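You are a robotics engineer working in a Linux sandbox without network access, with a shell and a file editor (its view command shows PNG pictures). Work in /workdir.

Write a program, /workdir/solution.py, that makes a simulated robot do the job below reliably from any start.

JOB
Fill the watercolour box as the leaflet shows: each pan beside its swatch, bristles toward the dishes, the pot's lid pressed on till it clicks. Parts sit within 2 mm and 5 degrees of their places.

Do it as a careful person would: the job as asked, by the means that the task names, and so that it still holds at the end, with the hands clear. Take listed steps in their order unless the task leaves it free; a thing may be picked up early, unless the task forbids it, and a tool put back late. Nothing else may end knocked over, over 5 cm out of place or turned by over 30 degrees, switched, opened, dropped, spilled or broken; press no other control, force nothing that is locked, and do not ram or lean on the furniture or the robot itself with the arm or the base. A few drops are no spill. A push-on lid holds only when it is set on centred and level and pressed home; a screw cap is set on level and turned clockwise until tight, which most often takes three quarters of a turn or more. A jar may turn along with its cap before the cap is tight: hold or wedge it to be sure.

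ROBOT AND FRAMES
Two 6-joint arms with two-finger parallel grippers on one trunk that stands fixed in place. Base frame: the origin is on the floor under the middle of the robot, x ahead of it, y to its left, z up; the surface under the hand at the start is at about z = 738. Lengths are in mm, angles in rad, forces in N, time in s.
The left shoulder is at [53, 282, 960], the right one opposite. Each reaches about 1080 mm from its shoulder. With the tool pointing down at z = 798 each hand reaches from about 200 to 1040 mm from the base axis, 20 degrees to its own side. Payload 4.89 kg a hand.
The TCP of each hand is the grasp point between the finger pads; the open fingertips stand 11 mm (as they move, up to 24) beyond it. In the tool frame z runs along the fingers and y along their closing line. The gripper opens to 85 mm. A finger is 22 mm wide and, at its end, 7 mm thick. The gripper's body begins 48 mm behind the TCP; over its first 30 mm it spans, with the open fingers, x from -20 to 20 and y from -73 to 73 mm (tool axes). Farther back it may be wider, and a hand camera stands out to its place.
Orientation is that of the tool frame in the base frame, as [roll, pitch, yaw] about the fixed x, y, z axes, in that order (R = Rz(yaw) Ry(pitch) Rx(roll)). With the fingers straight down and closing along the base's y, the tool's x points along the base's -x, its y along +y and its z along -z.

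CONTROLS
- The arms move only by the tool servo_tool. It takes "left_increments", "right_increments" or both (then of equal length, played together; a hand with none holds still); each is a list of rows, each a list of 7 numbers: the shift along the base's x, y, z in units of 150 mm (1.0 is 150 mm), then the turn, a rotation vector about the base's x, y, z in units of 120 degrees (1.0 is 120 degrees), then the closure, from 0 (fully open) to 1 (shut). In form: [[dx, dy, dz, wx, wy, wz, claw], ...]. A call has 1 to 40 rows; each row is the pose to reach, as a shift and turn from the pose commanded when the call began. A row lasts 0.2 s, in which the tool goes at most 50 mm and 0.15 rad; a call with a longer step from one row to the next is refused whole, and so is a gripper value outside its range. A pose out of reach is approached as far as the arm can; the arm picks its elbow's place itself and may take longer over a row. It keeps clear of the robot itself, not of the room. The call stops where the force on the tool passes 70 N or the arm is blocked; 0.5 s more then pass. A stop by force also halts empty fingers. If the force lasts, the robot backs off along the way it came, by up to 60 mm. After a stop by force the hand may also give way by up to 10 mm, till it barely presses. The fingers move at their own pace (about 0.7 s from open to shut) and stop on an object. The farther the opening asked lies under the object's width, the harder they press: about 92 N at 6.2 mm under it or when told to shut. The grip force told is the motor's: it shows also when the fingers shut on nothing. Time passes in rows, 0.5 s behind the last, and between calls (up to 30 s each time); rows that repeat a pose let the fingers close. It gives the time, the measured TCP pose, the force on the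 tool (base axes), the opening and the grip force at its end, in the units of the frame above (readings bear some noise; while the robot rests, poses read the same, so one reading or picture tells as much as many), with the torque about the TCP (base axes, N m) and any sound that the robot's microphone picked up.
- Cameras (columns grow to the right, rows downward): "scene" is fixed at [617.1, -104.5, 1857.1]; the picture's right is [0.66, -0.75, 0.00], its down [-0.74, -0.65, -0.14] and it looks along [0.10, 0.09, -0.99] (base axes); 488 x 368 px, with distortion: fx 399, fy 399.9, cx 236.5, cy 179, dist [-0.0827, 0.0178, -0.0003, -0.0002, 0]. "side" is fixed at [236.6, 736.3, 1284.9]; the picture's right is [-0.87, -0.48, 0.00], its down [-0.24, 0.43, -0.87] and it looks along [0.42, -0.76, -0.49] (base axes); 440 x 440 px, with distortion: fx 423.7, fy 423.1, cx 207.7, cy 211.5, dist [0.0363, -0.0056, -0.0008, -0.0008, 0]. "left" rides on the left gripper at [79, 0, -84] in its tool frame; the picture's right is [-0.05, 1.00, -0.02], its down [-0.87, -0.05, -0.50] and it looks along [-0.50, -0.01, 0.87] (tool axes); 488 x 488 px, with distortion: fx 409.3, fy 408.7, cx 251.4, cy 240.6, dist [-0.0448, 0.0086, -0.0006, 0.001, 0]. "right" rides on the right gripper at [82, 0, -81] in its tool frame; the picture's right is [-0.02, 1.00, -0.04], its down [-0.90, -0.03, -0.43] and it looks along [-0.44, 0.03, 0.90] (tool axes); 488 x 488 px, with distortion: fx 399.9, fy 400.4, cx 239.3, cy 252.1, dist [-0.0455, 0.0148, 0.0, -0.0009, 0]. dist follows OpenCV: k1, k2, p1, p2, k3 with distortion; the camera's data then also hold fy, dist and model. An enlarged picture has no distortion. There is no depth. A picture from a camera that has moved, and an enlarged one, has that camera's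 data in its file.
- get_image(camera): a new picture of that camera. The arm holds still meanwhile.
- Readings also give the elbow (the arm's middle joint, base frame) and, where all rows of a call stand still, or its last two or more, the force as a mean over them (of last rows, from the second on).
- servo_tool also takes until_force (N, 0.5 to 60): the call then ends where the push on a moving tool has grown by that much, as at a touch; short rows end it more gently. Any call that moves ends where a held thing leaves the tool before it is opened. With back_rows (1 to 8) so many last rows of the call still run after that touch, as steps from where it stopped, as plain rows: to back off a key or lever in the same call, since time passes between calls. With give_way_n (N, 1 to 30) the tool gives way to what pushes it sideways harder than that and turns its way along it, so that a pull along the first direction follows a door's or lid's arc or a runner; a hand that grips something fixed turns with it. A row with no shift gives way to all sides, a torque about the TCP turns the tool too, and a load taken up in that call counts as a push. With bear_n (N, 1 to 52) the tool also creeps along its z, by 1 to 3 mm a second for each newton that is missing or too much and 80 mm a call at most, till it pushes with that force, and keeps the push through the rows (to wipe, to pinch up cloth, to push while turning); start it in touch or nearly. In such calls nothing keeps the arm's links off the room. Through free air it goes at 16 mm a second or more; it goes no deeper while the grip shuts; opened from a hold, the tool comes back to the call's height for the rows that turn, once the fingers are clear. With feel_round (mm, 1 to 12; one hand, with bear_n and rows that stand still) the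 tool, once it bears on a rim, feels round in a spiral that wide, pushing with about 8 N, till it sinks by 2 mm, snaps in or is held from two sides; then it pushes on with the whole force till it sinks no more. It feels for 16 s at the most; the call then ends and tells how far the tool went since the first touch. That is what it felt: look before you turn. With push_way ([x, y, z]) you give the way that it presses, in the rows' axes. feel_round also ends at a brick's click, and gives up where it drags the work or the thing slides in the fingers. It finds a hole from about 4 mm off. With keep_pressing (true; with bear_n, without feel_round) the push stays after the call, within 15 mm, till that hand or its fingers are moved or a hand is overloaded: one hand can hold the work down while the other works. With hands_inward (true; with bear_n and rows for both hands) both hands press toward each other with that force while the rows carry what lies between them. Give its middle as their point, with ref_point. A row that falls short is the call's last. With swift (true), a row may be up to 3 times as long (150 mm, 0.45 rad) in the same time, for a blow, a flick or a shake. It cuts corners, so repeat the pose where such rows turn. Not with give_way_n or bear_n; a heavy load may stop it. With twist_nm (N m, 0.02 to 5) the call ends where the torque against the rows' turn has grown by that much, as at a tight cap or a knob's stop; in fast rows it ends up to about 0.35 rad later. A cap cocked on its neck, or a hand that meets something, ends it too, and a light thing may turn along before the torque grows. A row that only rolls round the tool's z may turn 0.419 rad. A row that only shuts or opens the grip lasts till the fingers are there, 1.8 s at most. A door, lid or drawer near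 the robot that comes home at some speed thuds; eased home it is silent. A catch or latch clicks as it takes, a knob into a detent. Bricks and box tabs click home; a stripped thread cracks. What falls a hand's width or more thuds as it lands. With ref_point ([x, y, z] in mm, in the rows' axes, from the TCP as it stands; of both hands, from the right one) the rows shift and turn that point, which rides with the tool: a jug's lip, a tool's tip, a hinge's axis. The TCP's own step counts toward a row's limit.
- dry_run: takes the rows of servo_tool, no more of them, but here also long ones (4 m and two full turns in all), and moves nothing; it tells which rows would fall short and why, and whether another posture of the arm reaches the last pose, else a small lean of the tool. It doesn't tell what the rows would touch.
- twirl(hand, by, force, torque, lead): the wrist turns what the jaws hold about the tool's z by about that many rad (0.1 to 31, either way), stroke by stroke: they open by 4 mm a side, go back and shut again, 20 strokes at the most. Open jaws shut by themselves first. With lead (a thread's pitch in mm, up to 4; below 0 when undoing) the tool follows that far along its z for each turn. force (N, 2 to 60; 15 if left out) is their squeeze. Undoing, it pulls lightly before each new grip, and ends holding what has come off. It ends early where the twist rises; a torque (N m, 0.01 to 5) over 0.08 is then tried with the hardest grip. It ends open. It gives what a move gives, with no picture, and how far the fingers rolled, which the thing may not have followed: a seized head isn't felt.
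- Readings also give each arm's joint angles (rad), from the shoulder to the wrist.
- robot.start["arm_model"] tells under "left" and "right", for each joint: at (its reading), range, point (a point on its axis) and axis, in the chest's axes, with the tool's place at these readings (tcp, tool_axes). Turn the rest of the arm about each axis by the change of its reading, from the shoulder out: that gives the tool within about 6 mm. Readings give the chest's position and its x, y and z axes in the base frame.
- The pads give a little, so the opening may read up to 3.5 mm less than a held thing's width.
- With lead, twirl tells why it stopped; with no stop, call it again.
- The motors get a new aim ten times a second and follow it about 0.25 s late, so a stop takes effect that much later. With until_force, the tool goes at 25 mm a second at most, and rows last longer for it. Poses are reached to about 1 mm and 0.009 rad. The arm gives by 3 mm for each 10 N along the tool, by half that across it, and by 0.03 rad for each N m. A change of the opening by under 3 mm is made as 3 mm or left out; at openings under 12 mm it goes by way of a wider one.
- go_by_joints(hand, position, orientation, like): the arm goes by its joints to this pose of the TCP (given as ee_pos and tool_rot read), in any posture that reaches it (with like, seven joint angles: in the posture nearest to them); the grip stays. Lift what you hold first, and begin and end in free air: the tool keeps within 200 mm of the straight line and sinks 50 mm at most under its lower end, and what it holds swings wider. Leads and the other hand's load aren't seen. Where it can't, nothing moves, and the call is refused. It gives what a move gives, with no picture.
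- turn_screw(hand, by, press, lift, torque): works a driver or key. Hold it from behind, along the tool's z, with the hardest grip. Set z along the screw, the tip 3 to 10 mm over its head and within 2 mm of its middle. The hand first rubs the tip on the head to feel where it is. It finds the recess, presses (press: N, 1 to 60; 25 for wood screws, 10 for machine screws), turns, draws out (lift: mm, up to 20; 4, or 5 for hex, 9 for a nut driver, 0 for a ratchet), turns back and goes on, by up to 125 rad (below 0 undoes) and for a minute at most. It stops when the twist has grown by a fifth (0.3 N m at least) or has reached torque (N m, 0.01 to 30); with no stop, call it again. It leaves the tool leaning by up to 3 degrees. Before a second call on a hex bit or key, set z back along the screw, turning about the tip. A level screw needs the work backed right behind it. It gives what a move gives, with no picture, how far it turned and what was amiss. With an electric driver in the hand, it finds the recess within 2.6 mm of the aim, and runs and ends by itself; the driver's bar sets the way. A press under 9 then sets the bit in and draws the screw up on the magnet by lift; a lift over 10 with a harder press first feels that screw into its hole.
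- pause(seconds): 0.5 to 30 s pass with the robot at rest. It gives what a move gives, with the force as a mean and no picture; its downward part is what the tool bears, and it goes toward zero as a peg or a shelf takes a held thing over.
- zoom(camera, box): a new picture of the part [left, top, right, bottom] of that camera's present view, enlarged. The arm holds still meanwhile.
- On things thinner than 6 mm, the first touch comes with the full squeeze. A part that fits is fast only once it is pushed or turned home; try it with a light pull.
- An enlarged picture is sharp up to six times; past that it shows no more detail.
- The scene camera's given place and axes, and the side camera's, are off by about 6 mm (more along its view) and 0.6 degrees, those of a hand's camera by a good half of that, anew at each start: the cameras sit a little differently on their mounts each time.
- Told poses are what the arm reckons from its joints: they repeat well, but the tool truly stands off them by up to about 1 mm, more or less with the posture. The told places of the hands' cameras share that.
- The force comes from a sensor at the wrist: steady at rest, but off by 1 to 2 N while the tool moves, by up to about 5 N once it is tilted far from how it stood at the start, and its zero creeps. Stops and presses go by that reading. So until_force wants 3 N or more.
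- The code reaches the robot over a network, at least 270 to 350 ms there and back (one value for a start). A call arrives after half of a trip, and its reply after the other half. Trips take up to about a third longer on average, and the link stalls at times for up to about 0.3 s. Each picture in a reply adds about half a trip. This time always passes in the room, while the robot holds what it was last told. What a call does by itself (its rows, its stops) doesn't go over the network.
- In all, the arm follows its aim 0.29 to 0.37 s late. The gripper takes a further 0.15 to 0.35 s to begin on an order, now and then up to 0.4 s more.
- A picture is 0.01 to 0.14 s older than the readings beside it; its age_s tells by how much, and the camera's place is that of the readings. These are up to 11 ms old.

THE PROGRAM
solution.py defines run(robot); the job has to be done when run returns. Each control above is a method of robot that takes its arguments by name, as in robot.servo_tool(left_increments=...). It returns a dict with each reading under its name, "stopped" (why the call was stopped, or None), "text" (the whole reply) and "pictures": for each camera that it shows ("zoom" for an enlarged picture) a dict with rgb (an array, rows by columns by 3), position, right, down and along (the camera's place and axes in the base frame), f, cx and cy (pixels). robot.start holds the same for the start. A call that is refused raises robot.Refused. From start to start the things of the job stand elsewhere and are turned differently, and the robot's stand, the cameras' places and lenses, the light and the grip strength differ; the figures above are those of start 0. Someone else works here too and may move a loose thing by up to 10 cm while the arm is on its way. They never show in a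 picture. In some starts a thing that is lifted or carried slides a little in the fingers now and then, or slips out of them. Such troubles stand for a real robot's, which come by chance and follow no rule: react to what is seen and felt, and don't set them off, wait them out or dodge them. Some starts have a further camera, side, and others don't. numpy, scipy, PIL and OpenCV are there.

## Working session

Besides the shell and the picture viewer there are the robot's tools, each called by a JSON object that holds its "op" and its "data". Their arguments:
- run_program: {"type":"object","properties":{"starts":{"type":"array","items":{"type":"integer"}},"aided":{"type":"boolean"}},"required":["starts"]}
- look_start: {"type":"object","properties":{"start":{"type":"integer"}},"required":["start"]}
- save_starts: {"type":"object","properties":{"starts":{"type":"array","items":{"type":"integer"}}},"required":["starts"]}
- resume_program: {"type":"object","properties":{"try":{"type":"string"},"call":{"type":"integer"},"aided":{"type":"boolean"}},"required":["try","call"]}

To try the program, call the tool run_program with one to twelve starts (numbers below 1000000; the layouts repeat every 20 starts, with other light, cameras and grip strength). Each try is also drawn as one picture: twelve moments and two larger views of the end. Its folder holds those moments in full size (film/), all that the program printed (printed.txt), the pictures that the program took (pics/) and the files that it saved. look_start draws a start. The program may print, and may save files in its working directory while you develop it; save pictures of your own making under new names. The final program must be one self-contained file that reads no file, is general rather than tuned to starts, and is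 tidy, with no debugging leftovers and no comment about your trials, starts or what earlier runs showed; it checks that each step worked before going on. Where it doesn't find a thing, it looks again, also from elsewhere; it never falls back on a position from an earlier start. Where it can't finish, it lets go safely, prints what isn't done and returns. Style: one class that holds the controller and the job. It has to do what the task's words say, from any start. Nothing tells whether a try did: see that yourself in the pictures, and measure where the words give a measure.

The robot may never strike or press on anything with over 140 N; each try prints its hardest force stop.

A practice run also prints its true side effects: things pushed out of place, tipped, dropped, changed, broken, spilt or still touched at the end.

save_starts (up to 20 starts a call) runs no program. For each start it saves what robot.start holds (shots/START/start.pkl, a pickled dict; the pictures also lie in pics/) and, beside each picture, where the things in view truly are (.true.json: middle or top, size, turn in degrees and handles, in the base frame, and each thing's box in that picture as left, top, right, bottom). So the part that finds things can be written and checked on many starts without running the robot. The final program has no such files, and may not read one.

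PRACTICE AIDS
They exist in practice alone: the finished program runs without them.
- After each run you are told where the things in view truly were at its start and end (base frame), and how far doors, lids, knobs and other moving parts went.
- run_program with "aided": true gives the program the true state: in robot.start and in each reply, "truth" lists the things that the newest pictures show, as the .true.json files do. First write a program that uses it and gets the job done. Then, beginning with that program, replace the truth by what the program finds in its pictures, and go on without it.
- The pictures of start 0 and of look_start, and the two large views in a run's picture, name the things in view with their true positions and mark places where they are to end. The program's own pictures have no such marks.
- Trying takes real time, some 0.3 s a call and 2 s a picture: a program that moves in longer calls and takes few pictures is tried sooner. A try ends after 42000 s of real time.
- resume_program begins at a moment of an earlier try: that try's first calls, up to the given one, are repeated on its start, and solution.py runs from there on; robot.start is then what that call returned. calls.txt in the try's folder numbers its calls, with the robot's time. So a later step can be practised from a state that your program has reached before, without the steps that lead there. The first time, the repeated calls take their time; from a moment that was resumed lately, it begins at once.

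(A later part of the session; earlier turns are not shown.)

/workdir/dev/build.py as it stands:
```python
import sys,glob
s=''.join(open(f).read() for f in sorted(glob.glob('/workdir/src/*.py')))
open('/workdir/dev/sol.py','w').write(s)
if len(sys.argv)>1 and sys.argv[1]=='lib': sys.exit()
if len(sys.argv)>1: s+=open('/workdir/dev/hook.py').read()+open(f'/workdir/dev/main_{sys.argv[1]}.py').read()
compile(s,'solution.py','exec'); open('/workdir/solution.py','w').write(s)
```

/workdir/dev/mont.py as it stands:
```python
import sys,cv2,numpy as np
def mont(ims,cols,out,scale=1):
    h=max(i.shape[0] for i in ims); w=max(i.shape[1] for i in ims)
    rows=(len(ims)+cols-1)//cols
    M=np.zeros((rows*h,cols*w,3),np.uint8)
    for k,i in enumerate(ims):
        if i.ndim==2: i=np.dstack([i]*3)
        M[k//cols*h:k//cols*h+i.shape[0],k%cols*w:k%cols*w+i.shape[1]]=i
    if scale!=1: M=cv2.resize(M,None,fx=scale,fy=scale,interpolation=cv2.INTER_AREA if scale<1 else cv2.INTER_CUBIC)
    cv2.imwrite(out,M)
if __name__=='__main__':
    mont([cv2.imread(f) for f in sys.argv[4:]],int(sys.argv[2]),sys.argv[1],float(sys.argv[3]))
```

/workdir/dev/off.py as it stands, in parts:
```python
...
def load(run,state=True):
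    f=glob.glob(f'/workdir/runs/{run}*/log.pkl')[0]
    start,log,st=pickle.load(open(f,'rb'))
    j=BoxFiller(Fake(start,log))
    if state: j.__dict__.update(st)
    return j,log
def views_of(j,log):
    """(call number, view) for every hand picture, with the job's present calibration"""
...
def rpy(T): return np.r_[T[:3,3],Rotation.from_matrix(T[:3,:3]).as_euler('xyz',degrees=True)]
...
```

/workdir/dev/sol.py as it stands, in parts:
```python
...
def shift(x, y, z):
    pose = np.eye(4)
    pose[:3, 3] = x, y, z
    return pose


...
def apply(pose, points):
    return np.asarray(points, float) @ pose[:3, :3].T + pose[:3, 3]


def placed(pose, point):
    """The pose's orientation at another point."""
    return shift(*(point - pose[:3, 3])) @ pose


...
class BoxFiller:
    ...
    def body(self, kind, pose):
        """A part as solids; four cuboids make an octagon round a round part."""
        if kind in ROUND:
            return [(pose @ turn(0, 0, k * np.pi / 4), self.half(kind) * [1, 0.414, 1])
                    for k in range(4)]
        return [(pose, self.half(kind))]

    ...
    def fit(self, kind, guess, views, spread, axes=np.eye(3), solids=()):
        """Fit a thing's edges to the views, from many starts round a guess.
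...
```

```bash
cd /workdir && cut -c1-170 runs/009_start1/trace.txt | head -120
```

```text
#119 t=202 discover [('rail', 952, 241, 752, 0, 0, 160, 0.65), ('rail', 838, 187, 752, 0, 0, 166, 0.63), ('brush', 747, 178, 759, 1, 0, 179, 0.56), ('brush', 770, 178, 75
#119 t=202 == advance far rail cpu 52
#123 t=238   fit inspect rail 2 sup 0.79 n 442 moved [-0.5  0.   1.2  0.5  1.1  0.3]
#123 t=238   fit inspect rail 2 sup 0.78 n 204 moved [-0.  -0.2  0.8  0.3  0.4  0.1]
#123 t=238  inspect True rail [837.7 187.2 752.8   0.1  -0.7 166.8] None
#123 t=238  pick left cost 2.5 w 38.6 open 47.6 [ 836.5  180.6  777.6  179.3   -0.1 -103.2] -> [835.8 -55.1 787.3 180.    0.   88.7]
#125 t=243   fit pick rail 1 sup 0.83 n 184 moved [-0.2 -0.5 -0.1 -0.1 -0.   0.1]
#126 t=247   move left {'until_force': 7} free left [-0.4 -0.1 -0.2] F [0.2, -0.2, -0.3] []
#128 t=249   settle [ 0.4 -0.1 -0.4 -0.1  0.3 -0.2]
#129 t=251   jaws left 36.3 -> 38.9 18.7 F [0.3, -0.8, 0.1]
#132 t=260   fit track_box box 1 sup 0.84 n 83 moved [ 0.3 -0.2 -0.  -0.   0.  -0. ]
#134 t=262   fit check_load rail 1 sup 0.83 n 134 moved [ 0.   0.7 -0.4 -0.1  0.   0.1]
#134 t=262   fit check_load rail 1 sup 0.84 n 134 moved [ 0.   0.6 -0.4 -0.1  0.   0.1]
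#135 t=264   move left {'until_force': 7} free left [ 0.1 -0.3  0.1] F [0.1, -0.9, -0.4] []
#140 t=270   settle [ 0.2 -0.5 -0.2  0.1 -0.2  0. ]
#141 t=273   move left {'until_force': 6} stopped left [ -0.    0.2 -12.8] F [0.6, -0.5, 0.6] []
#143 t=274   fit check_load rail 1 sup 0.86 n 129 moved [ 0.2 -0.2 -0.3 -1.1  0.1  0. ]
#143 t=274   fit check_load rail 1 sup 0.86 n 130 moved [ 0.2 -0.3 -0.4 -1.2  0.1  0. ]
#144 t=276   move left {'until_force': 7} free left [-0.2 -0.3 -0.1] F [0.2, -0.5, -0.3] []
#144 t=276   settle [ 0.2  0.3  0.1 -0.   0.2  0. ]
#145 t=280   move left {'until_force': 6} stopped left [ -0.3   0.1 -10.4] F [0.6, -0.4, 0.9] []
#146 t=282   jaws left 47.6 -> 47.7 0.0 F [0.4, -0.6, 0.2]
#147 t=284 == advance far rail cpu 52
#152 t=297   fit inspect rail 2 sup 0.78 n 386 moved [-0.8 -0.5  0.4  0.   0.4  0. ]
#152 t=297   fit inspect rail 2 sup 0.81 n 146 moved [ 0.   0.1  1.  -0.2 -0.2 -0.1]
#152 t=297  inspect True rail [835.4 -62.7 765.3   0.    0.5  -1.3] None
#152 t=297  seated True far rail [-0.5 -0.6  2.8  0.   0.5  0. ]
#152 t=297 == advance near rail cpu 52
#157 t=311   fit inspect rail 2 sup 0.92 n 444 moved [-0.3 -0.4  0.7  0.   0.3  0.1]
#157 t=311   fit inspect rail 2 sup 0.93 n 204 moved [ 0.  -0.1  0.7 -0.  -0.2  0. ]
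#157 t=311  inspect True rail [951.3 240.1 752.5   0.2  -0.4 160.6] None
#157 t=311  pick left cost 3.5 w 38.6 open 47.6 [ 949.2  233.8  777.3  179.6   -0.2 -109.4] -> [745.4 -53.2 787.3 180.    0.   88.7]
#159 t=316   fit pick rail 1 sup 0.89 n 185 moved [-0.4 -0.2  0.   0.  -0.   0. ]
#160 t=319   move left {'until_force': 7} free left [-0.1 -0.4 -0.7] F [0.9, -0.4, -0.1] []
#162 t=322   settle [ 0.2  0.3 -0.3 -0.2 -0.   0.4]
#163 t=324   jaws left 36.3 -> 38.9 18.2 F [-0.2, -0.5, 0.1]
#166 t=332   fit track_box box 1 sup 0.88 n 56 moved [-0.2  0.4 -0.   0.  -0.  -0. ]
#168 t=334   fit check_load rail 1 sup 0.89 n 135 moved [-0.   0.8 -0.5  0.  -0.  -0.2]
#168 t=334   fit check_load rail 1 sup 0.89 n 135 moved [-0.   0.7 -0.6 -0.   0.  -0.2]
#169 t=336   move left {'until_force': 7} free left [ 0.2 -0.1 -0.1] F [0.2, -0.9, -0.2] []
#173 t=341   settle [-0.1 -0.3  0.3 -0.  -0.1  0.2]
#174 t=344   move left {'until_force': 6} stopped left [ -0.    0.2 -12.5] F [0.2, -0.2, 0.7] []
#176 t=345   fit check_load rail 1 sup 0.90 n 127 moved [ 0.4 -0.4 -0.1 -1.4  0.1  0.1]
#176 t=345   fit check_load rail 1 sup 0.90 n 127 moved [ 0.4 -0.5 -0.2 -1.6  0.1  0.2]
#177 t=347   move left {'until_force': 7} free left [-0.2  0.4  0. ] F [-0.1, 0.0, -0.6] []
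#184 t=356   settle [-0.6 -0.7 -0.   0.2  0.  -0.1]
#185 t=359   move left {'until_force': 6} stopped left [ -0.2   0.2 -12.3] F [-0.2, -0.4, 1.2] []
#187 t=360   fit check_load rail 1 sup 0.90 n 128 moved [-0.3  0.2  0.1 -1.1  0.   0.2]
#187 t=360   fit check_load rail 1 sup 0.91 n 128 moved [-0.3  0.2  0.1 -1.2  0.   0.2]
#188 t=363   move left {'until_force': 7} free left [ 0.  -0.5  0.3] F [0.6, -0.6, 0.2] []
#194 t=370   settle [ 0.3  0.1  0.1  0.3  0.3 -0.2]
#195 t=373   move left {'until_force': 6} stopped left [  0.1   0.1 -14.6] F [1.0, -0.8, 0.5] []
#197 t=374   fit check_load rail 1 sup 0.90 n 128 moved [ 0.1 -0.5  0.2 -0.1  0.   0.2]
#197 t=374   fit check_load rail 1 sup 0.90 n 128 moved [ 0.1 -0.5  0.2 -0.1  0.   0.2]
#198 t=377   move left {'until_force': 7} free left [ 0.2 -0.2  0.2] F [0.3, -0.2, -0.6] []
#198 t=377   settle [-0.2  0.2 -0.2 -0.3  0.1 -0. ]
#199 t=379   move left {'until_force': 6} stopped left [  0.1   0.  -15.2] F [0.4, -0.8, 0.5] []
#201 t=381   fit check_load rail 1 sup 0.88 n 128 moved [-0.   0.2  0.  -0.1  0.  -0.1]
#201 t=381   fit check_load rail 1 sup 0.88 n 128 moved [-0.   0.3  0.  -0.   0.  -0.1]
#202 t=383   move left {'until_force': 7} free left [ 0.1 -0.1 -0.5] F [0.1, -0.4, -0.5] []
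#203 t=384   settle [-0.1  0.1  0.2  0.1 -0.1 -0.2]
#204 t=386   move left {'until_force': 6} stopped left [  0.1  -0.  -15. ] F [1.0, -0.2, 1.3] []
#206 t=388   fit check_load rail 1 sup 0.89 n 128 moved [-0.1  0.1  0.2 -0.   0.  -0. ]
#206 t=388   fit check_load rail 1 sup 0.89 n 128 moved [-0.1  0.1  0.3 -0.   0.  -0. ]
#207 t=390   move left {'until_force': 7} free left [-0.2  0.3 -0.3] F [0.2, -1.0, -0.8] []
#214 t=399   settle [ 0.6  0.  -0.5  0.2  0.5  0.2]
#215 t=401   move left {'until_force': 6} stopped left [  0.2   0.3 -15.1] F [0.0, 0.1, 0.8] []
#215 t=401 FAIL advance the rail does not go in
#215 t=401 recover
#218 t=411   move left {'until_force': 5} stopped left [-0.3  0.1 -5.6] F [0.7, -0.6, -0.5] []
#219 t=413   jaws left 47.6 -> 47.7 0.1 F [0.2, -0.4, -0.1]
#220 t=416 == advance near rail cpu 54
#224 t=424   fit inspect rail 2 sup 0.88 n 450 moved [-0.4 -0.3  0.2  0.  -0.   0. ]
#224 t=424   fit inspect rail 2 sup 0.85 n 210 moved [ 0.  -0.3  0.9  0.1  0.   0.1]
#224 t=424  inspect True rail [665.1 -49.  752.6  -0.1  -0.1  -1.2] None
#224 t=424  pick left cost 1.5 w 38.6 open 47.6 [665.2 -42.2 777.4 179.9   0.1  88.8] -> [ 745.2  -52.8  787.3 -180.     0.    88.6]
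#226 t=429   fit pick rail 1 sup 0.86 n 185 moved [ 0.3  0.2 -0.2  0.2 -0.   0.1]
#227 t=432   move left {'until_force': 7} free left [ 0.  -0.1  0.5] F [0.1, -0.7, 0.1] []
#227 t=432   settle [-0.   0.1 -0.5  0.1  0.  -0.2]
#228 t=434   jaws left 36.3 -> 38.9 17.6 F [-0.2, -0.7, 0.2]
#231 t=439   fit track_box box 1 sup 0.74 n 61 moved [ 0.   0.1 -0.   0.  -0.  -0. ]
#233 t=440   fit check_load rail 1 sup 0.90 n 130 moved [ 0.1  0.  -0.4  0.1  0.   0.1]
#233 t=440   fit check_load rail 1 sup 0.90 n 130 moved [ 0.1 -0.  -0.5  0.1  0.   0.1]
#234 t=443   move left {'until_force': 7} free left [ 0.1 -0.1  0.2] F [0.3, -0.8, -0.5] []
#241 t=451   settle [ 0.2 -0.2  0.2  0.2  0.2 -0.3]
#242 t=454   move left {'until_force': 6} stopped left [  0.1   0.3 -12.4] F [0.3, -1.1, -0.2] []
#244 t=456   fit check_load rail 1 sup 0.89 n 128 moved [-0.1 -0.4  0.1 -1.3  0.   0. ]
#244 t=456   fit check_load rail 1 sup 0.89 n 128 moved [-0.1 -0.4  0.  -1.4  0.   0.1]
#245 t=458   move left {'until_force': 7} free left [ 0.4 -0.2  0.3] F [0.2, 0.1, -0.5] []
#252 t=466   settle [-0.   0.6  0.4  0.1 -0.1  0.1]
#253 t=470   move left {'until_force': 6} stopped left [  0.1  -0.1 -10. ] F [0.5, 0.0, 0.9] []
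#254 t=472   jaws left 47.6 -> 48.5 0.1 F [0.1, 0.0, 0.0]
#255 t=474 == advance near rail cpu 55
#259 t=482   fit inspect rail 2 sup 0.93 n 386 moved [-0.3 -0.   0.7 -0.1 -0.2  0.1]
#259 t=482   fit inspect rail 2 sup 0.93 n 143 moved [ 0.1 -0.1  0.8 -0.  -0.2 -0. ]
#259 t=482  inspect True rail [744.7 -59.3 765.3   0.   -0.3  -1.2] None
#259 t=482  seated True near rail [-0.4  0.1  2.8  0.  -0.3  0.2]
#259 t=482 == advance far brush cpu 55
#263 t=488   fit inspect brush 2 sup 0.72 n 272 moved [-0.2  0.1  0.7 -0.2  0.   0.1]
#263 t=488  inspect True brush [769.7 177.5 759.5   1.3  -0.  178.7] None
#263 t=488  pick left cost 2.8 w 9.7 open 15.7 [769.  145.2 780.9 180.   -1.3 -91.3] -> [802.8 -28.  797.6 180.    0.   88.6]
#265 t=494   fit pick brush 1 sup 0.88 n 82 moved [-0.1  0.1  0.   0.  -0.  -0.1]
#266 t=497   move left {'until_force': 7} free left [ 0.2 -0.6 -0.1] F [0.8, -0.3, 0.2] []
#269 t=501   settle [-0.2  0.6 -0.3 -0.3 -0.1 -0. ]
#270 t=503   jaws left 7.4 -> 9.6 28.1 F [0.1, -1.0, -0.3]
#273 t=512   fit track_box box 1 sup 0.75 n 176 moved [ 0.3  0.2 -0.1 -0.  -0.   0.1]
#275 t=514   fit check_load brush 1 sup 0.76 n 39 moved [ 0.2  0.7 -0.2 -0.4  0.   0.1]
#275 t=514   fit check_load brush 1 sup 0.85 n 39 moved [ 0.1  0.9 -3.2  2.1 -0.1  0.1]
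#276 t=516   move left {'until_force': 7} free left [ 0.6 -0.   0.2] F [0.2, -0.7, 0.1] []
#277 t=517   settle [ 0.2 -0.1 -0.1  0.  -0.2  0.1]
#278 t=520   move left {'until_force': 6} stopped left [-0.6  0.1 -7.7] F [0.4, -0.1, 0.6] []
#279 t=522   jaws left 18.7 -> 18.5 0.0 F [0.2, -0.7, 0.2]
#280 t=525 == advance far brush cpu 55
#284 t=533   fit inspect brush 2 sup 0.82 n 257 moved [-0.6  0.2  0.2  0.2 -0.   0.2]
#284 t=533  inspect True brush [802.4 -60.4 776.9   0.2  -0.2  -1. ] None
#284 t=533  seated True far brush [ 0.1  0.1 -0.1  0.2 -0.2  0.3]
#284 t=533 == advance far pan 4 cpu 55
#289 t=545   fit inspect pan 2 sup 0.81 n 258 moved [-0.1 -0.   1.3 -0.2 -0.2  0.2]
#289 t=545   fit inspect pan 2 sup 0.84 n 170 moved [-0.  0.  1.  0. -0. -0.]
#289 t=545  inspect True pan [ 739.3 -454.8  754.5   -0.2   -0.1  132.1] [0.61 0.35 0.23]
```

View /workdir/runs/009_start1/film.png

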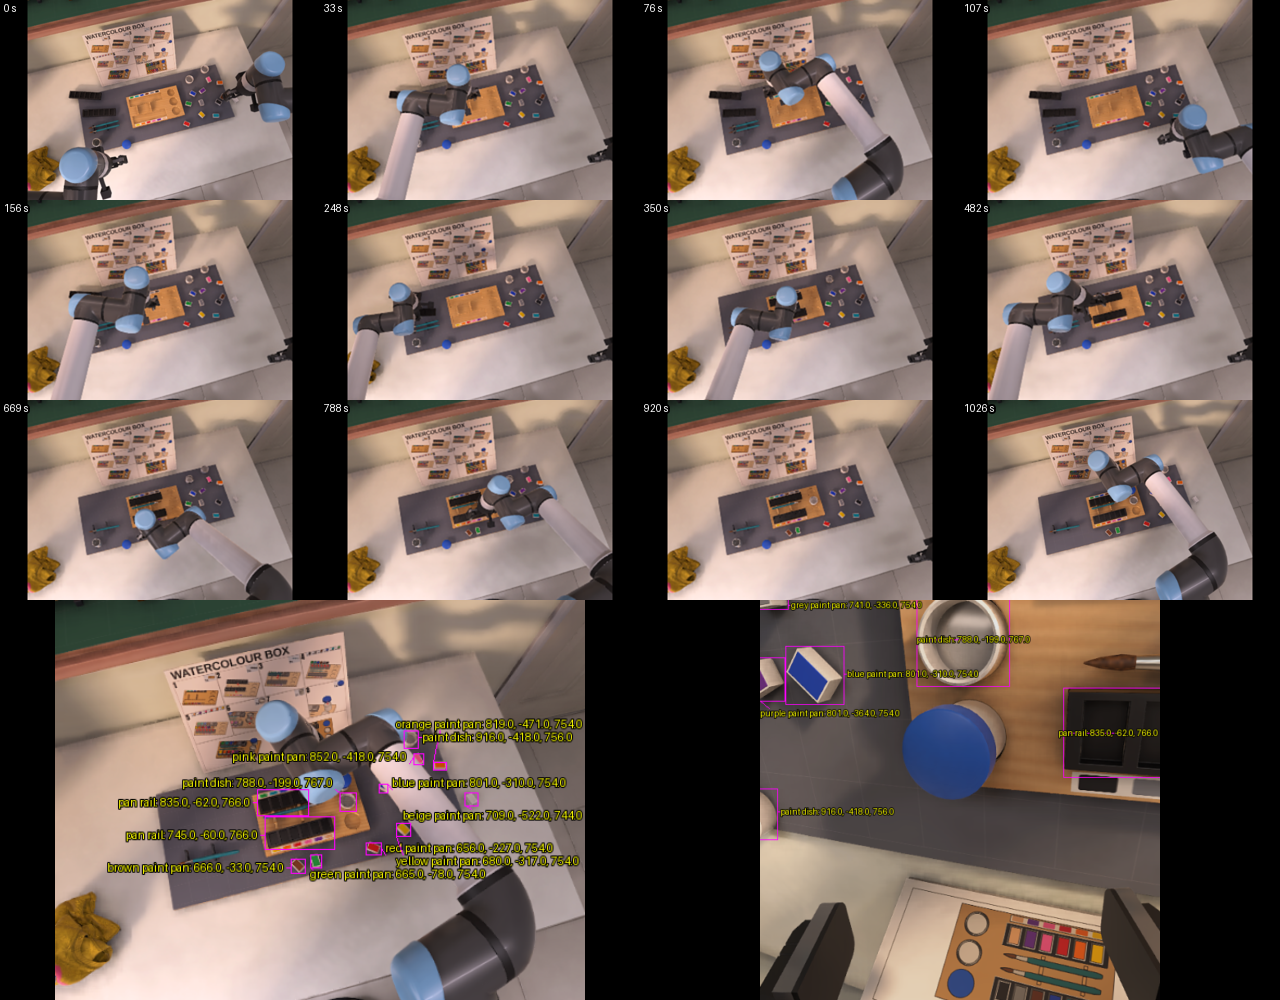

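```bash
cd /workdir && tail -n +121 runs/009_start1/trace.txt | grep -v "force': 7} free" | awk '!(/check_load/ && prev ~ /check_load/){print} {prev=$0}' | cut -c1-135 | sed "s/{'until_force': /{/" > /tmp/tr.txt; head -42 /tmp/tr.txt; echo ...; sed -n '/middle dish/,$p' /tmp/tr.txt
```

```text
#289 t=545  pick right cost 0.2 w 19.3 open 28.3 [ 739.3 -454.9  779.7  179.8   -0.1  132.1] -> [ 667.2   41.4  779.2  180.     0.  -15
#291 t=552   fit pick pan 1 sup 0.95 n 116 moved [ 0.1  0.5 -0.   0.   0.   0.1]
#294 t=558   settle [-0.2 -0.1 -0.2 -0.2 -0.2  0. ]
#295 t=560   jaws right 17.0 -> 19.6 17.2 F [-0.8, -0.6, 0.0]
#299 t=567   fit check_load pan 1 sup 0.84 n 88 moved [-0.   0.2 -0.3 -0.2  0.2  0.1]
#300 t=569   settle [-0.  -0.1  0.2 -0.1 -0.2  0.1]
#301 t=572   move right {6} stopped left [ 0.1  0.  -8.7] F [-0.7, 0.0, 1.4] []
#302 t=574   jaws right 28.3 -> 28.5 0.1 F [-0.7, 0.1, 0.5]
#303 t=576 == advance far pan 4 cpu 57
#307 t=582   fit inspect pan 2 sup 0.81 n 257 moved [0.7 0.3 0.  0.1 0.2 0.6]
#307 t=582   fit inspect pan 2 sup 0.82 n 170 moved [ 0.   0.   1.1 -0.1  0.1  0. ]
#307 t=582  inspect True pan [ 667.9   41.7  754.7   -0.1    0.  -150.6] [0.81 0.43 0.26]
#307 t=582  pick right cost 0.0 w 19.3 open 28.3 [ 667.9   41.6  779.9  179.9    0.  -150.6] -> [ 665.5  -33.5  779.2  180.     0.  -15
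#309 t=586   fit pick pan 1 sup 0.93 n 116 moved [-0.5 -0.2 -0.1 -0.   0.   0. ]
#310 t=590   settle [ 0.2 -0.2  0.1 -0.2 -0.1 -0. ]
#311 t=592   jaws right 17.0 -> 19.6 16.7 F [-0.6, 0.2, 0.0]
#315 t=597   fit check_load pan 1 sup 0.89 n 88 moved [ 0.   0.2 -0.3 -0.2  0.3  0.1]
#319 t=603   settle [-0.   0.5 -0.1 -0.1  0.  -0.2]
#320 t=605   move right {6} stopped left [-0.1 -0.7 -8.6] F [-0.6, 0.0, 0.6] []
#321 t=607   jaws right 28.3 -> 28.5 0.1 F [-1.0, 0.2, -0.2]
#322 t=610 == advance far pan 4 cpu 58
#326 t=617   fit inspect pan 2 sup 0.87 n 262 moved [ 0.2  0.2  0.3  0.2 -0.1  0.4]
#326 t=617   fit inspect pan 2 sup 0.90 n 174 moved [ 0.   0.   1.1  0.  -0.1  0. ]
#326 t=617  inspect True pan [ 665.7  -32.7  754.9   -0.2    0.1 -150.6] [0.77 0.42 0.25]
#326 t=617  pick right cost 0.0 w 19.3 open 28.3 [ 665.7  -32.8  780.2  179.8    0.1 -150.6] -> [ 667.2   41.4  779.2  180.     0.  -15
#328 t=621   fit pick pan 1 sup 0.93 n 116 moved [-0.3 -0.5 -0.1 -0.   0.  -0. ]
#329 t=624   settle [-0.2 -0.  -0.3 -0.1 -0.4 -0.1]
#330 t=627   jaws right 17.0 -> 19.2 17.2 F [-0.1, -0.2, 0.4]
#334 t=632   fit check_load pan 1 sup 0.86 n 90 moved [ 0.1  0.3 -0.3 -0.3  0.4  0.1]
#337 t=637   settle [ 0.3 -0.3 -0.3  0.2  0.1 -0.3]
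#338 t=639   move right {6} stopped left [-0.2 -0.2 -8.7] F [0.1, -0.2, 0.1] []
#339 t=641   jaws right 28.3 -> 28.5 0.2 F [-0.1, -0.3, -0.6]
#340 t=643 == advance far pan 4 cpu 59
#344 t=649   fit inspect pan 2 sup 0.82 n 257 moved [ 0.8  0.4 -0.   0.1 -0.1  0.2]
#344 t=649   fit inspect pan 2 sup 0.83 n 169 moved [ 0.   0.   1.1 -0.  -0.  -0. ]
#344 t=649  inspect True pan [ 668.2   42.1  754.6   -0.1    0.1 -151.2] [0.8  0.43 0.24]
#344 t=649  pick right cost 0.0 w 19.3 open 28.3 [ 668.2   42.   779.8  179.9    0.1 -151.2] -> [ 665.5  -33.5  779.2  180.     0.  -15
#346 t=653   fit pick pan 1 sup 0.94 n 116 moved [-0.5 -0.3 -0.1 -0.   0.   0. ]
#352 t=663   settle [-0.6 -0.1 -0.3 -0.  -0.  -0.4]
#353 t=665   jaws right 17.0 -> 19.2 17.6 F [-0.5, -0.1, -0.5]
#357 t=670   fit check_load pan 1 sup 0.89 n 88 moved [-0.1 -0.  -0.2 -0.2  0.3  0.1]
#359 t=674   settle [ 0.   0.  -0.3  0.1 -0.4 -0.1]
...
#469 t=876 == advance middle dish cpu 62
#473 t=885   fit inspect dish 2 sup 0.61 n 293 moved [ 0.2 -0.2  0.3  1.1 -1.3  0.1]
#473 t=885   fit inspect dish 2 sup 0.85 n 181 moved [ 0.  -0.   1.2  0.  -0.2  0. ]
#473 t=885  inspect True dish [ 880.8 -317.7  756.1   -0.3   -0.1    0.1] None
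#473 t=885  pick right cost 0.0 w 42.5 open 51.5 [ 880.7 -317.6  778.5 -179.7    0.1 -179.9] -> [ 787.6 -198.5  787.8 -180.     0.  -16
#475 t=888   fit pick dish 1 sup 0.64 n 147 moved [-0.4 -0.1 -0.1 -0.  -0.   0. ]
#476 t=891   settle [-0.1  0.1 -0.3 -0.   0.   0.1]
#477 t=894   jaws right 40.2 -> 42.5 16.9 F [-0.1, -0.5, -0.1]
#480 t=898   fit track_box box 1 sup 0.61 n 20 moved [ 0.4  0.  -0.   0.  -0.   0. ]
#482 t=900   fit check_load dish 1 sup 0.60 n 132 moved [-0.1  0.5 -0.8  0.   0.1 -0. ]
#483 t=902   settle [-0.3 -0.2 -0.2  0.4 -0.1  0. ]
#484 t=905   move right {6} stopped left [ 0.5 -0.  -8.3] F [-0.5, 0.0, 1.0] []
#485 t=907   jaws right 51.5 -> 51.4 0.0 F [-0.2, -0.2, 0.0]
#486 t=910 == advance middle dish cpu 63
#490 t=915   fit inspect dish 2 sup 0.60 n 240 moved [ 0.3 -0.4  0.8  0.2 -0.2 -0. ]
#490 t=915   fit inspect dish 2 sup 0.94 n 128 moved [ 0.  -0.   1.2 -0.  -0.1 -0. ]
#490 t=915  inspect True dish [ 787.8 -198.8  766.6    0.2   -0.1   13.9] None
#490 t=915  seated True middle dish [-0.2 -0.4  1.1  0.2 -0.1 15. ]
#490 t=915 == advance pot cpu 63
#495 t=927   fit inspect pot 2 sup 0.79 n 285 moved [ 0.4 -0.9  1.6 -0.3 -0.1 -0. ]
#495 t=927   fit inspect pot 2 sup 0.81 n 168 moved [ 0.   0.   0.6  0.  -0.   0. ]
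#495 t=927  inspect True pot [686.3 223.2 766.   -0.   -0.1  -0. ] None
#495 t=927  pick right cost 1.0 w 38.6 open 47.6 [ 686.3  223.2  789.4 -179.9    0.1 -135. ] -> [ 839.1 -199.4  799.9 -180.     0.  -16
#498 t=936   fit pick pot 1 sup 0.92 n 140 moved [-0.1 -0.6 -0.1  0.   0.1 -0. ]
#506 t=948   settle [-0.8  0.5 -0.7 -0.1 -0.2 -0.1]
#507 t=951   jaws right 36.3 -> 38.9 17.6 F [-0.1, -0.7, -0.3]
#510 t=956   fit track_box box 1 sup 0.69 n 21 moved [ 0.2 -0.4  0.  -0.   0.   0.1]
#512 t=958   fit check_load pot 1 sup 0.69 n 144 moved [ 0.2  0.3 -0.5  0.1 -0.  -0. ]
#520 t=969   settle [ 0.3 -0.6  0.4  0.1  0.1 -0.2]
#521 t=972   move right {6} stopped left [  0.6  -0.3 -10.7] F [-0.5, -0.1, 0.7] []
#522 t=974   jaws right 47.6 -> 48.1 0.0 F [-0.4, -0.3, -0.5]
#523 t=976 == advance pot cpu 64
#527 t=982   fit inspect pot 2 sup 0.92 n 272 moved [-0.6 -0.3 -2.3 -0.1 -0.   0. ]
#527 t=982   fit inspect pot 2 sup 0.91 n 160 moved [ 0.   0.   0.7 -0.  -0.1 -0. ]
#527 t=982  inspect True pot [ 838.4 -199.7  776.9    0.     0.   -31.1] None
#527 t=982  seated True pot [ -1.2  -0.    0.4   0.    0.  -30.1]
#527 t=982 == advance lid cpu 64
#531 t=989   fit inspect lid 2 sup 0.77 n 159 moved [-0.1 -0.3  1.4  0.4  0.6 -0. ]
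#531 t=989   fit inspect lid 2 sup 0.49 n 271 moved [-0.   0.   0.2  0.1  0.1 -0. ]
#531 t=989  inspect True lid [641.3  88.  751.7   0.2   0.6  -0. ] None
#531 t=989  pick right cost 0.0 w 44.8 open 53.8 [ 641.5   88.   769.9  179.6   -0.5 -150. ] -> [ 838.4 -199.7  813.4 -180.     0.  -16
#533 t=992   fit pick lid 1 sup 0.85 n 84 moved [-0.5 -0.2 -0.2 -0.1  0.   0. ]
#537 t=999   settle [-0.2 -0.2  0.  -0.3  0.  -0.3]
#538 t=1001   jaws right 42.5 -> 44.8 16.8 F [0.0, -0.6, -0.3]
#541 t=1007   fit track_box box 1 sup 0.84 n 35 moved [-1.7  0.  -0.   0.   0.  -0. ]
#543 t=1009   fit check_load lid 1 sup 0.83 n 74 moved [ 0.2  0.6 -0.6 -0.   0.2  0. ]
#545 t=1012   settle [-0.1  0.3  0.   0.  -0.   0. ]
#546 t=1016   move right {6} stopped left [-0.6  0.1 -8.5] F [-0.3, -0.3, 1.0] []
#547 t=1018   jaws right 53.8 -> 54.0 0.0 F [0.0, 0.1, -0.3]
#548 t=1020 == advance lid cpu 64
#552 t=1026   fit inspect lid 2 sup 0.76 n 170 moved [ 0.6 -0.1  1.1  0.2  0.7 -0. ]
#552 t=1026   fit inspect lid 2 sup 0.51 n 282 moved [-0.  -0.   0.2  0.   0.2  0. ]
#552 t=1026  inspect True lid [ 837.9 -199.9  796.8    0.     0.8  -16. ] None
#552 t=1026  seated True lid [  0.1  -0.2   1.6   0.    0.8 -15. ]
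```

```bash
cd /workdir && cat > /tmp/t8.py <<'EOF'
import sys; sys.path.insert(0,'/workdir/dev')
from off import *
j,log=load('009')
print(log[140][2]['text'])
vs={v.call:v for v in views_of(j,log)}
print([k for k in vs if k>280])
mont([vs[k].rgb[...,::-1] for k in (125,132,134,143,168,201,265,275)],4,'v/a.png',.9)
EOF
python /tmp/t8.py
```

```text
t: 272.7
left_ee_pos: [836.2, -55.9, 792.0]
left_tool_rot: [3.14, 0.005, 1.545]
left_wrist_force: [0.6, -0.5, 0.6]
left_moment: [0.01, 0.02, 0.01]
left_width: 38.9
left_finger_force: 18.7
left_joint angles: [0.401, 1.3, 0.0, 0.372, 1.676, 1.567, -1.197]
left_elbow: [434.1, 254.1, 1073.1]
right_ee_pos: [400.0, -500.1, 988.1]
right_tool_rot: [3.14, 0.005, 3.137]
right_wrist_force: [-0.5, -0.1, 0.2]
right_moment: [0.01, -0.06, 0.0]
right_width: 85.1
right_finger_force: 0.0
right_joint angles: [-0.628, -0.358, 0.0, 2.262, 1.908, 1.567, -0.623]
right_elbow: [-56.0, -327.0, 1358.0]
left joints allow a turn about the tool's z of: [1.745, -4.189]
chest position: [-0.2, -0.1, 959.9]
chest axes: [[1.0, 0.0, 0.0], [0.0, 1.0, 0.0], [0.0, 0.0, 1.0]]
stopped in row 9 (left hand): the force on the tool changed by as much as was asked; the commanded pose now lies on the row's line, as far along as the tool got
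[282, 284, 287, 289, 291, 299, 305, 307, 309, 315, 324, 326, 328, 334, 342, 344, 346, 357, 364, 366, 368, 373, 375, 383, 389, 395, 401, 410, 419, 421, 423, 428, 430, 434, 439, 446, 453, 462, 471, 473, 475, 480, 482, 488, 490, 493, 495, 498, 510, 512, 525, 527, 529, 531, 533, 541, 543, 550, 552]
```

View /workdir/v/a.png

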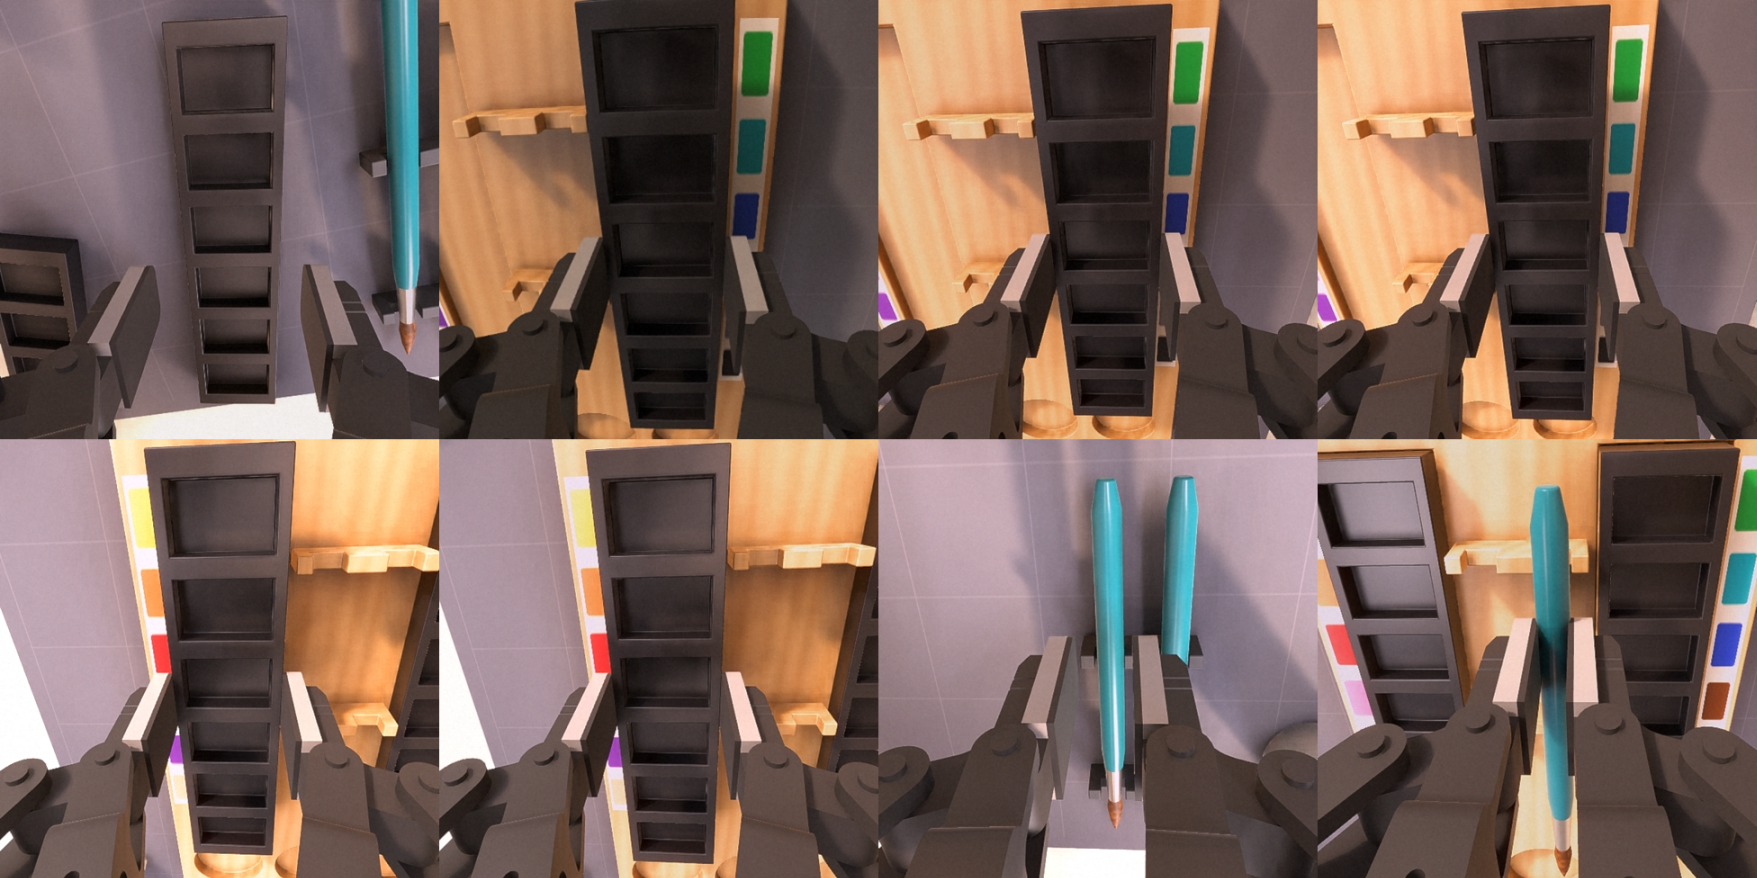

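```bash
cd /workdir && sed -n '/advance far pan 1/,/middle dish/p' /tmp/tr.txt | grep -E "settle|stopped|track|pick right" | cut -c1-110 | head -34; cat > /tmp/t8.py <<'EOF'
import sys; sys.path.insert(0,'/workdir/dev')
from off import *
j,log=load('009')
vs={v.call:v for v in views_of(j,log)}
mont([vs[k].rgb[...,::-1] for k in (364,368,373,375,482,488,541,550)],4,'v/a.png',.9)
EOF
python /tmp/t8.py
```

```text
#366 t=687  pick right cost 3.4 w 29.9 open 38.9 [ 756.3 -271.2  779.3  179.7   -0.9  149.5] -> [ 837.1    8. 
#369 t=694   settle [-0.1 -0.2  0.3  0.2 -0.1 -0. ]
#373 t=706   fit track_box box 1 sup 0.85 n 117 moved [ 0.4 -1.  -0.  -0.   0.   0. ]
#380 t=715   settle [ 0.2 -0.4 -0.2  0.4  0.3 -0. ]
#381 t=718   move right {6} stopped left [  0.1   0.3 -12.6] F [-0.4, -0.2, 0.3] []
#386 t=724   settle [0.1 0.3 0.1 0.2 0.1 0.1]
#387 t=727   move right {6} stopped left [ -0.1   0.2 -12.1] F [-0.2, 0.1, 0.9] []
#392 t=733   settle [-0.   0.1 -0.5 -0.3 -0.  -0.3]
#393 t=736   move right {6} stopped left [  0.2   0.1 -12.1] F [-0.5, -0.6, 1.1] []
#398 t=743   settle [ 0.1 -0.1  0.2 -0.2 -0.   0.2]
#399 t=746   move right {6} stopped left [  0.2  -0.6 -11.8] F [0.4, -0.9, 0.7] []
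#407 t=756   settle [-0.1 -0.1 -0.4 -0.1  0.   0.1]
#408 t=759   move right {6} stopped left [  0.4  -0.6 -12. ] F [0.4, 0.5, 1.0] []
#411 t=763   settle [ 0.1  0.2  0.1 -0.  -0.   0.1]
#412 t=766   move right {6} stopped left [  0.    0.  -11.9] F [0.3, -0.4, 0.9] []
#415 t=776   move right {5} stopped left [-0.   0.4 -5.8] F [-0.4, 0.4, -0.2] []
#421 t=791  pick right cost 3.9 w 29.9 open 38.9 [ 664.3  -75.9  779.3 -180.     0.1  -90.8] -> [ 837.5    7.1
#424 t=800   settle [-0.1 -0.3 -0.4 -0.  -0.2 -0. ]
#428 t=807   fit track_box box 1 sup 0.83 n 117 moved [-0.8 -0.2 -0.  -0.   0.   0.1]
#431 t=811   settle [-0.1  0.2 -0.1 -0.1  0.   0.2]
#432 t=814   move right {6} stopped left [  0.1  -0.1 -12.1] F [0.0, 0.2, 1.1] []
#436 t=819   settle [-0.2 -0.2  0.2  0.3  0.2  0.1]
#437 t=822   move right {6} stopped left [  0.1   0.2 -12. ] F [-0.5, 0.1, 0.2] []
#443 t=829   settle [ 0.3  0.1 -0.3  0.1  0.   0.1]
#444 t=832   move right {6} stopped left [ -0.4  -0.2 -11.9] F [0.3, -0.3, 0.4] []
#450 t=840   settle [ 0.   0.4 -0.   0.2 -0.   0.1]
#451 t=842   move right {6} stopped left [ -0.1  -0.9 -18.2] F [-0.4, 0.0, -0.3] []
#459 t=852   settle [ 0.3 -0.3 -0.3  0.  -0.2 -0.3]
#460 t=854   move right {6} stopped left [ -0.2   0.2 -18.4] F [-0.7, -0.8, 0.7] []
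#463 t=858   settle [-0.1 -0.1 -0.1  0.1 -0.1  0.3]
#464 t=860   move right {6} stopped left [ -0.3  -0.  -11.8] F [0.4, 0.2, 0.4] []
#467 t=871   move right {5} stopped left [ 0.1 -0.2 -5.6] F [0.2, 0.0, 1.4] []
```

View /workdir/v/a.png

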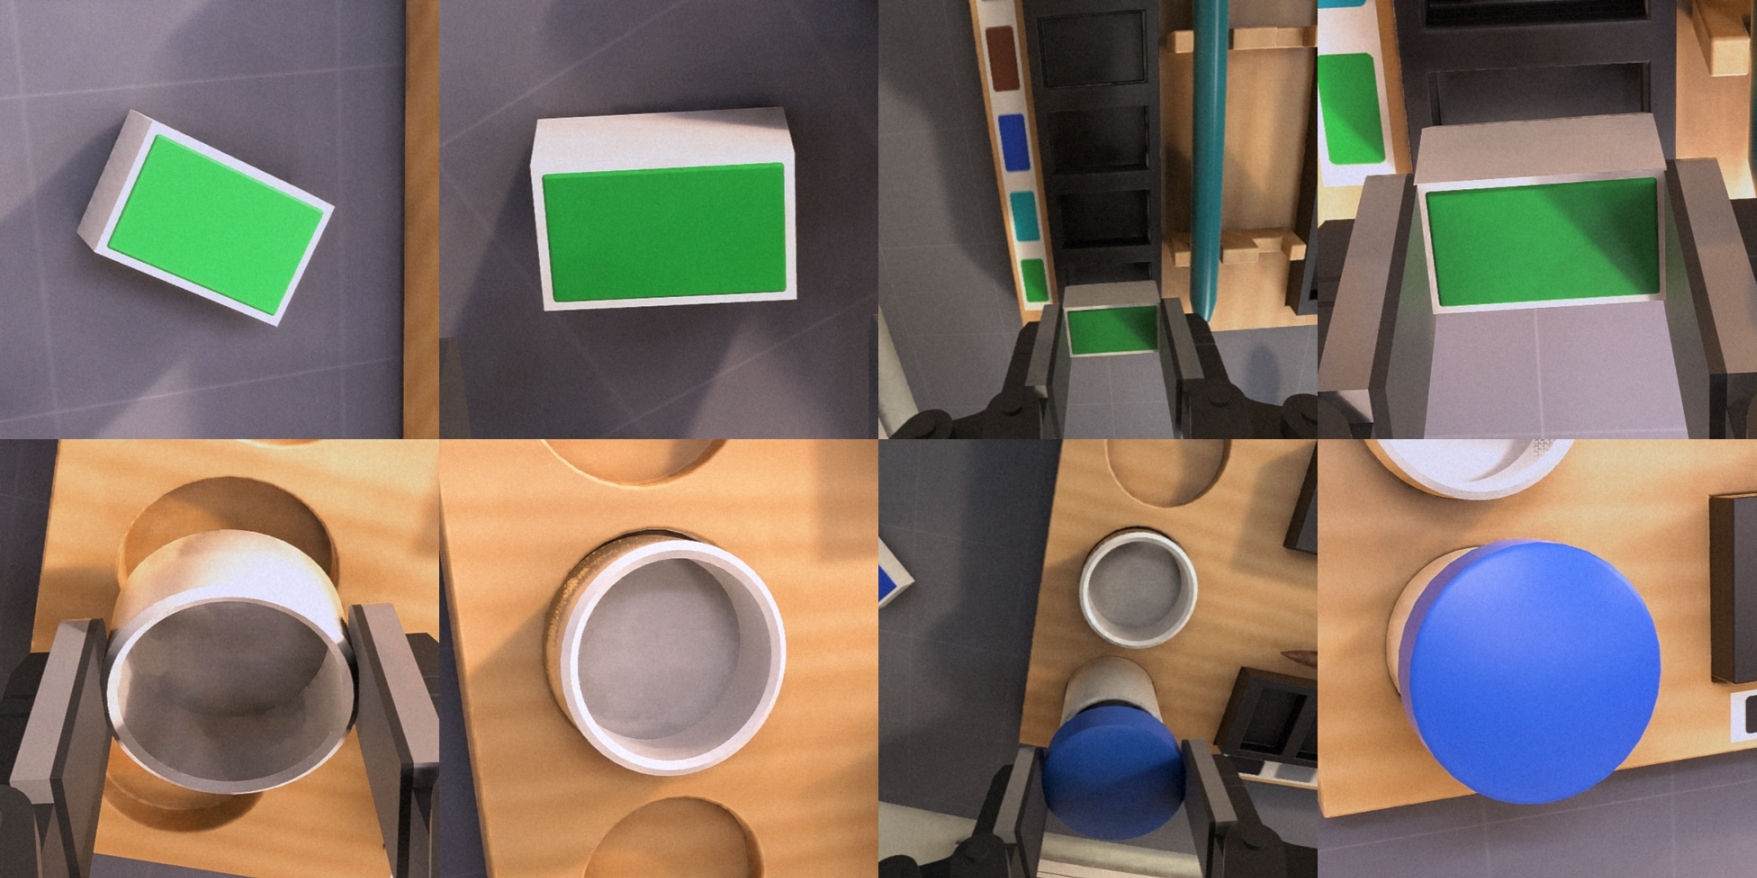

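```bash
cd /workdir
cat > /tmp/t9.py <<'EOF'
import sys; sys.path.insert(0,'/workdir/dev')
from off import *
j,log=load('009'); j.box=j.states[119]['box']; j.parts=[]
vs={v.call:v for v in views_of(j,log)}
def tool(c,h): j.reading=log[c-1][2]; return j.tool(h)
for pic,stop,x in ((134,141,47),(143,145,47),(168,174,-47),(176,185,-47),(187,195,-47),(197,199,-47),(201,204,-47),(206,215,-47),(233,242,-47),(244,253,-47)):
    v=vs[pic]; T=v.tool
    g=placed(j.box,apply(T,[-6.5,0,25])); 
    f=j.fit('rail',g,[v],[2,.3,1.5,.005,.05,.005],T[:3,:3]); f=j.fit('rail',f.pose,[v],[1,1,1,.01,.02,.01],T[:3,:3])
    b=j.fit('box',j.box,[v],[1,1,.1,.0003,.0003,.004],solids=j.body('rail',f.pose))
    b6=j.fit('box',j.box,[v],[1,1,1,.005,.005,.004],solids=j.body('rail',f.pose))
    H=inv(T)@f.pose
    rel=lambda c,B: rpy(shift(-x*j.scale,0,0)@inv(B)@tool(c,'left')@H)
    print(pic,'H',H[:3,3],'box',(rpy(b.pose)-rpy(j.box))[[0,1,5]],'b6',(rpy(b6.pose)-rpy(j.box))[:4],'\n    pre',rel(stop-1,b.pose),'stop',rel(stop,b.pose),log[stop-1][2]['left_moment'])
EOF
python /tmp/t9.py
```

```text
134 H [-6.33  0.   24.72] box [ 0.42 -0.28  0.02] b6 [ 0.45 -0.29 -0.04 -0.04] 
    pre [ 0.22 -0.45  9.43  0.07 -0.23 -0.  ] stop [-0.03 -0.38  3.79 -0.44 -0.11  0.  ] [0.01, 0.02, 0.01]
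143 H [-6.61  0.28 24.99] box [ 0.43 -0.1  -0.02] b6 [ 0.47 -0.13 -0.28 -0.02] 
    pre [ 0.06  0.14  9.76 -0.15  0.05  0.04] stop [ 0.19 -0.26  1.36 -0.15 -0.    0.04] [0.15, 0.06, 0.01]
168 H [-5.78 -0.08 25.19] box [ 0.37  0.14 -0.02] b6 [ 0.14  0.5  -0.6   0.03] 
    pre [-0.31 -0.37  9.97 -0.09 -0.02  0.12] stop [-0.37 -0.22  3.46  0.03  0.33  0.07] [0.09, -0.01, 0.0]
176 H [-6.18  0.43 25.22] box [0.27 0.1  0.06] b6 [ 0.15  0.11 -0.35  0.07] 
    pre [-0.68 -0.56  9.68  0.02 -0.21 -0.16] stop [ 0.12 -0.25  3.32 -0.44 -0.16  0.24] [-0.06, 0.07, -0.02]
187 H [-5.93  0.   25.15] box [ 0.11  0.13 -0.01] b6 [ 0.05  0.1  -0.19  0.04] 
    pre [ 1.08  1.28  9.86  0.19  0.32 -0.22] stop [ 0.86  1.05  5.66  0.13 -0.09 -0.24] [0.04, 0.1, 0.02]
197 H [-6.41  0.15 24.93] box [ 0.29  0.05 -0.02] b6 [ 0.19 -0.03 -0.28  0.03] 
    pre [-1.31 -0.88  9.6  -0.31  0.05  0.01] stop [-1.16 -0.9   6.26  0.09 -0.07 -0.  ] [0.19, 0.07, 0.01]
201 H [-6.15  0.06 24.95] box [ 0.15  0.18 -0.01] b6 [ 0.13  0.16 -0.08  0.04] 
    pre [ 0.92 -0.8   9.95  0.15  0.04 -0.24] stop [ 0.9  -0.93  6.05  0.09  0.09 -0.24] [-0.04, 0.16, 0.0]
206 H [-6.04 -0.08 24.7 ] box [ 0.02  0.23 -0.01] b6 [0.04 0.24 0.06 0.01] 
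    pre [-0.52  1.07  9.29  0.23  0.55  0.17] stop [-1.17  0.58  6.22 -0.17  0.2   0.15] [0.04, 0.03, -0.01]
233 H [-6.93  0.16 24.62] box [ 0.27  0.25 -0.02] b6 [ 0.2   0.21 -0.21  0.03] 
    pre [-0.02 -0.09  9.83  0.2   0.27 -0.3 ] stop [-0.2  -0.4   3.39 -0.26  0.16  0.22] [0.02, 0.04, -0.02]
244 H [-7.28  0.01 24.51] box [ 0.29  0.06 -0.01] b6 [ 0.23  0.01 -0.19  0.03] 
    pre [-0.13  0.86 10.11 -0.04 -0.19  0.11] stop [-0.22  0.35  1.01 -0.04 -0.19  0.11] [0.02, 0.06, -0.01]
```

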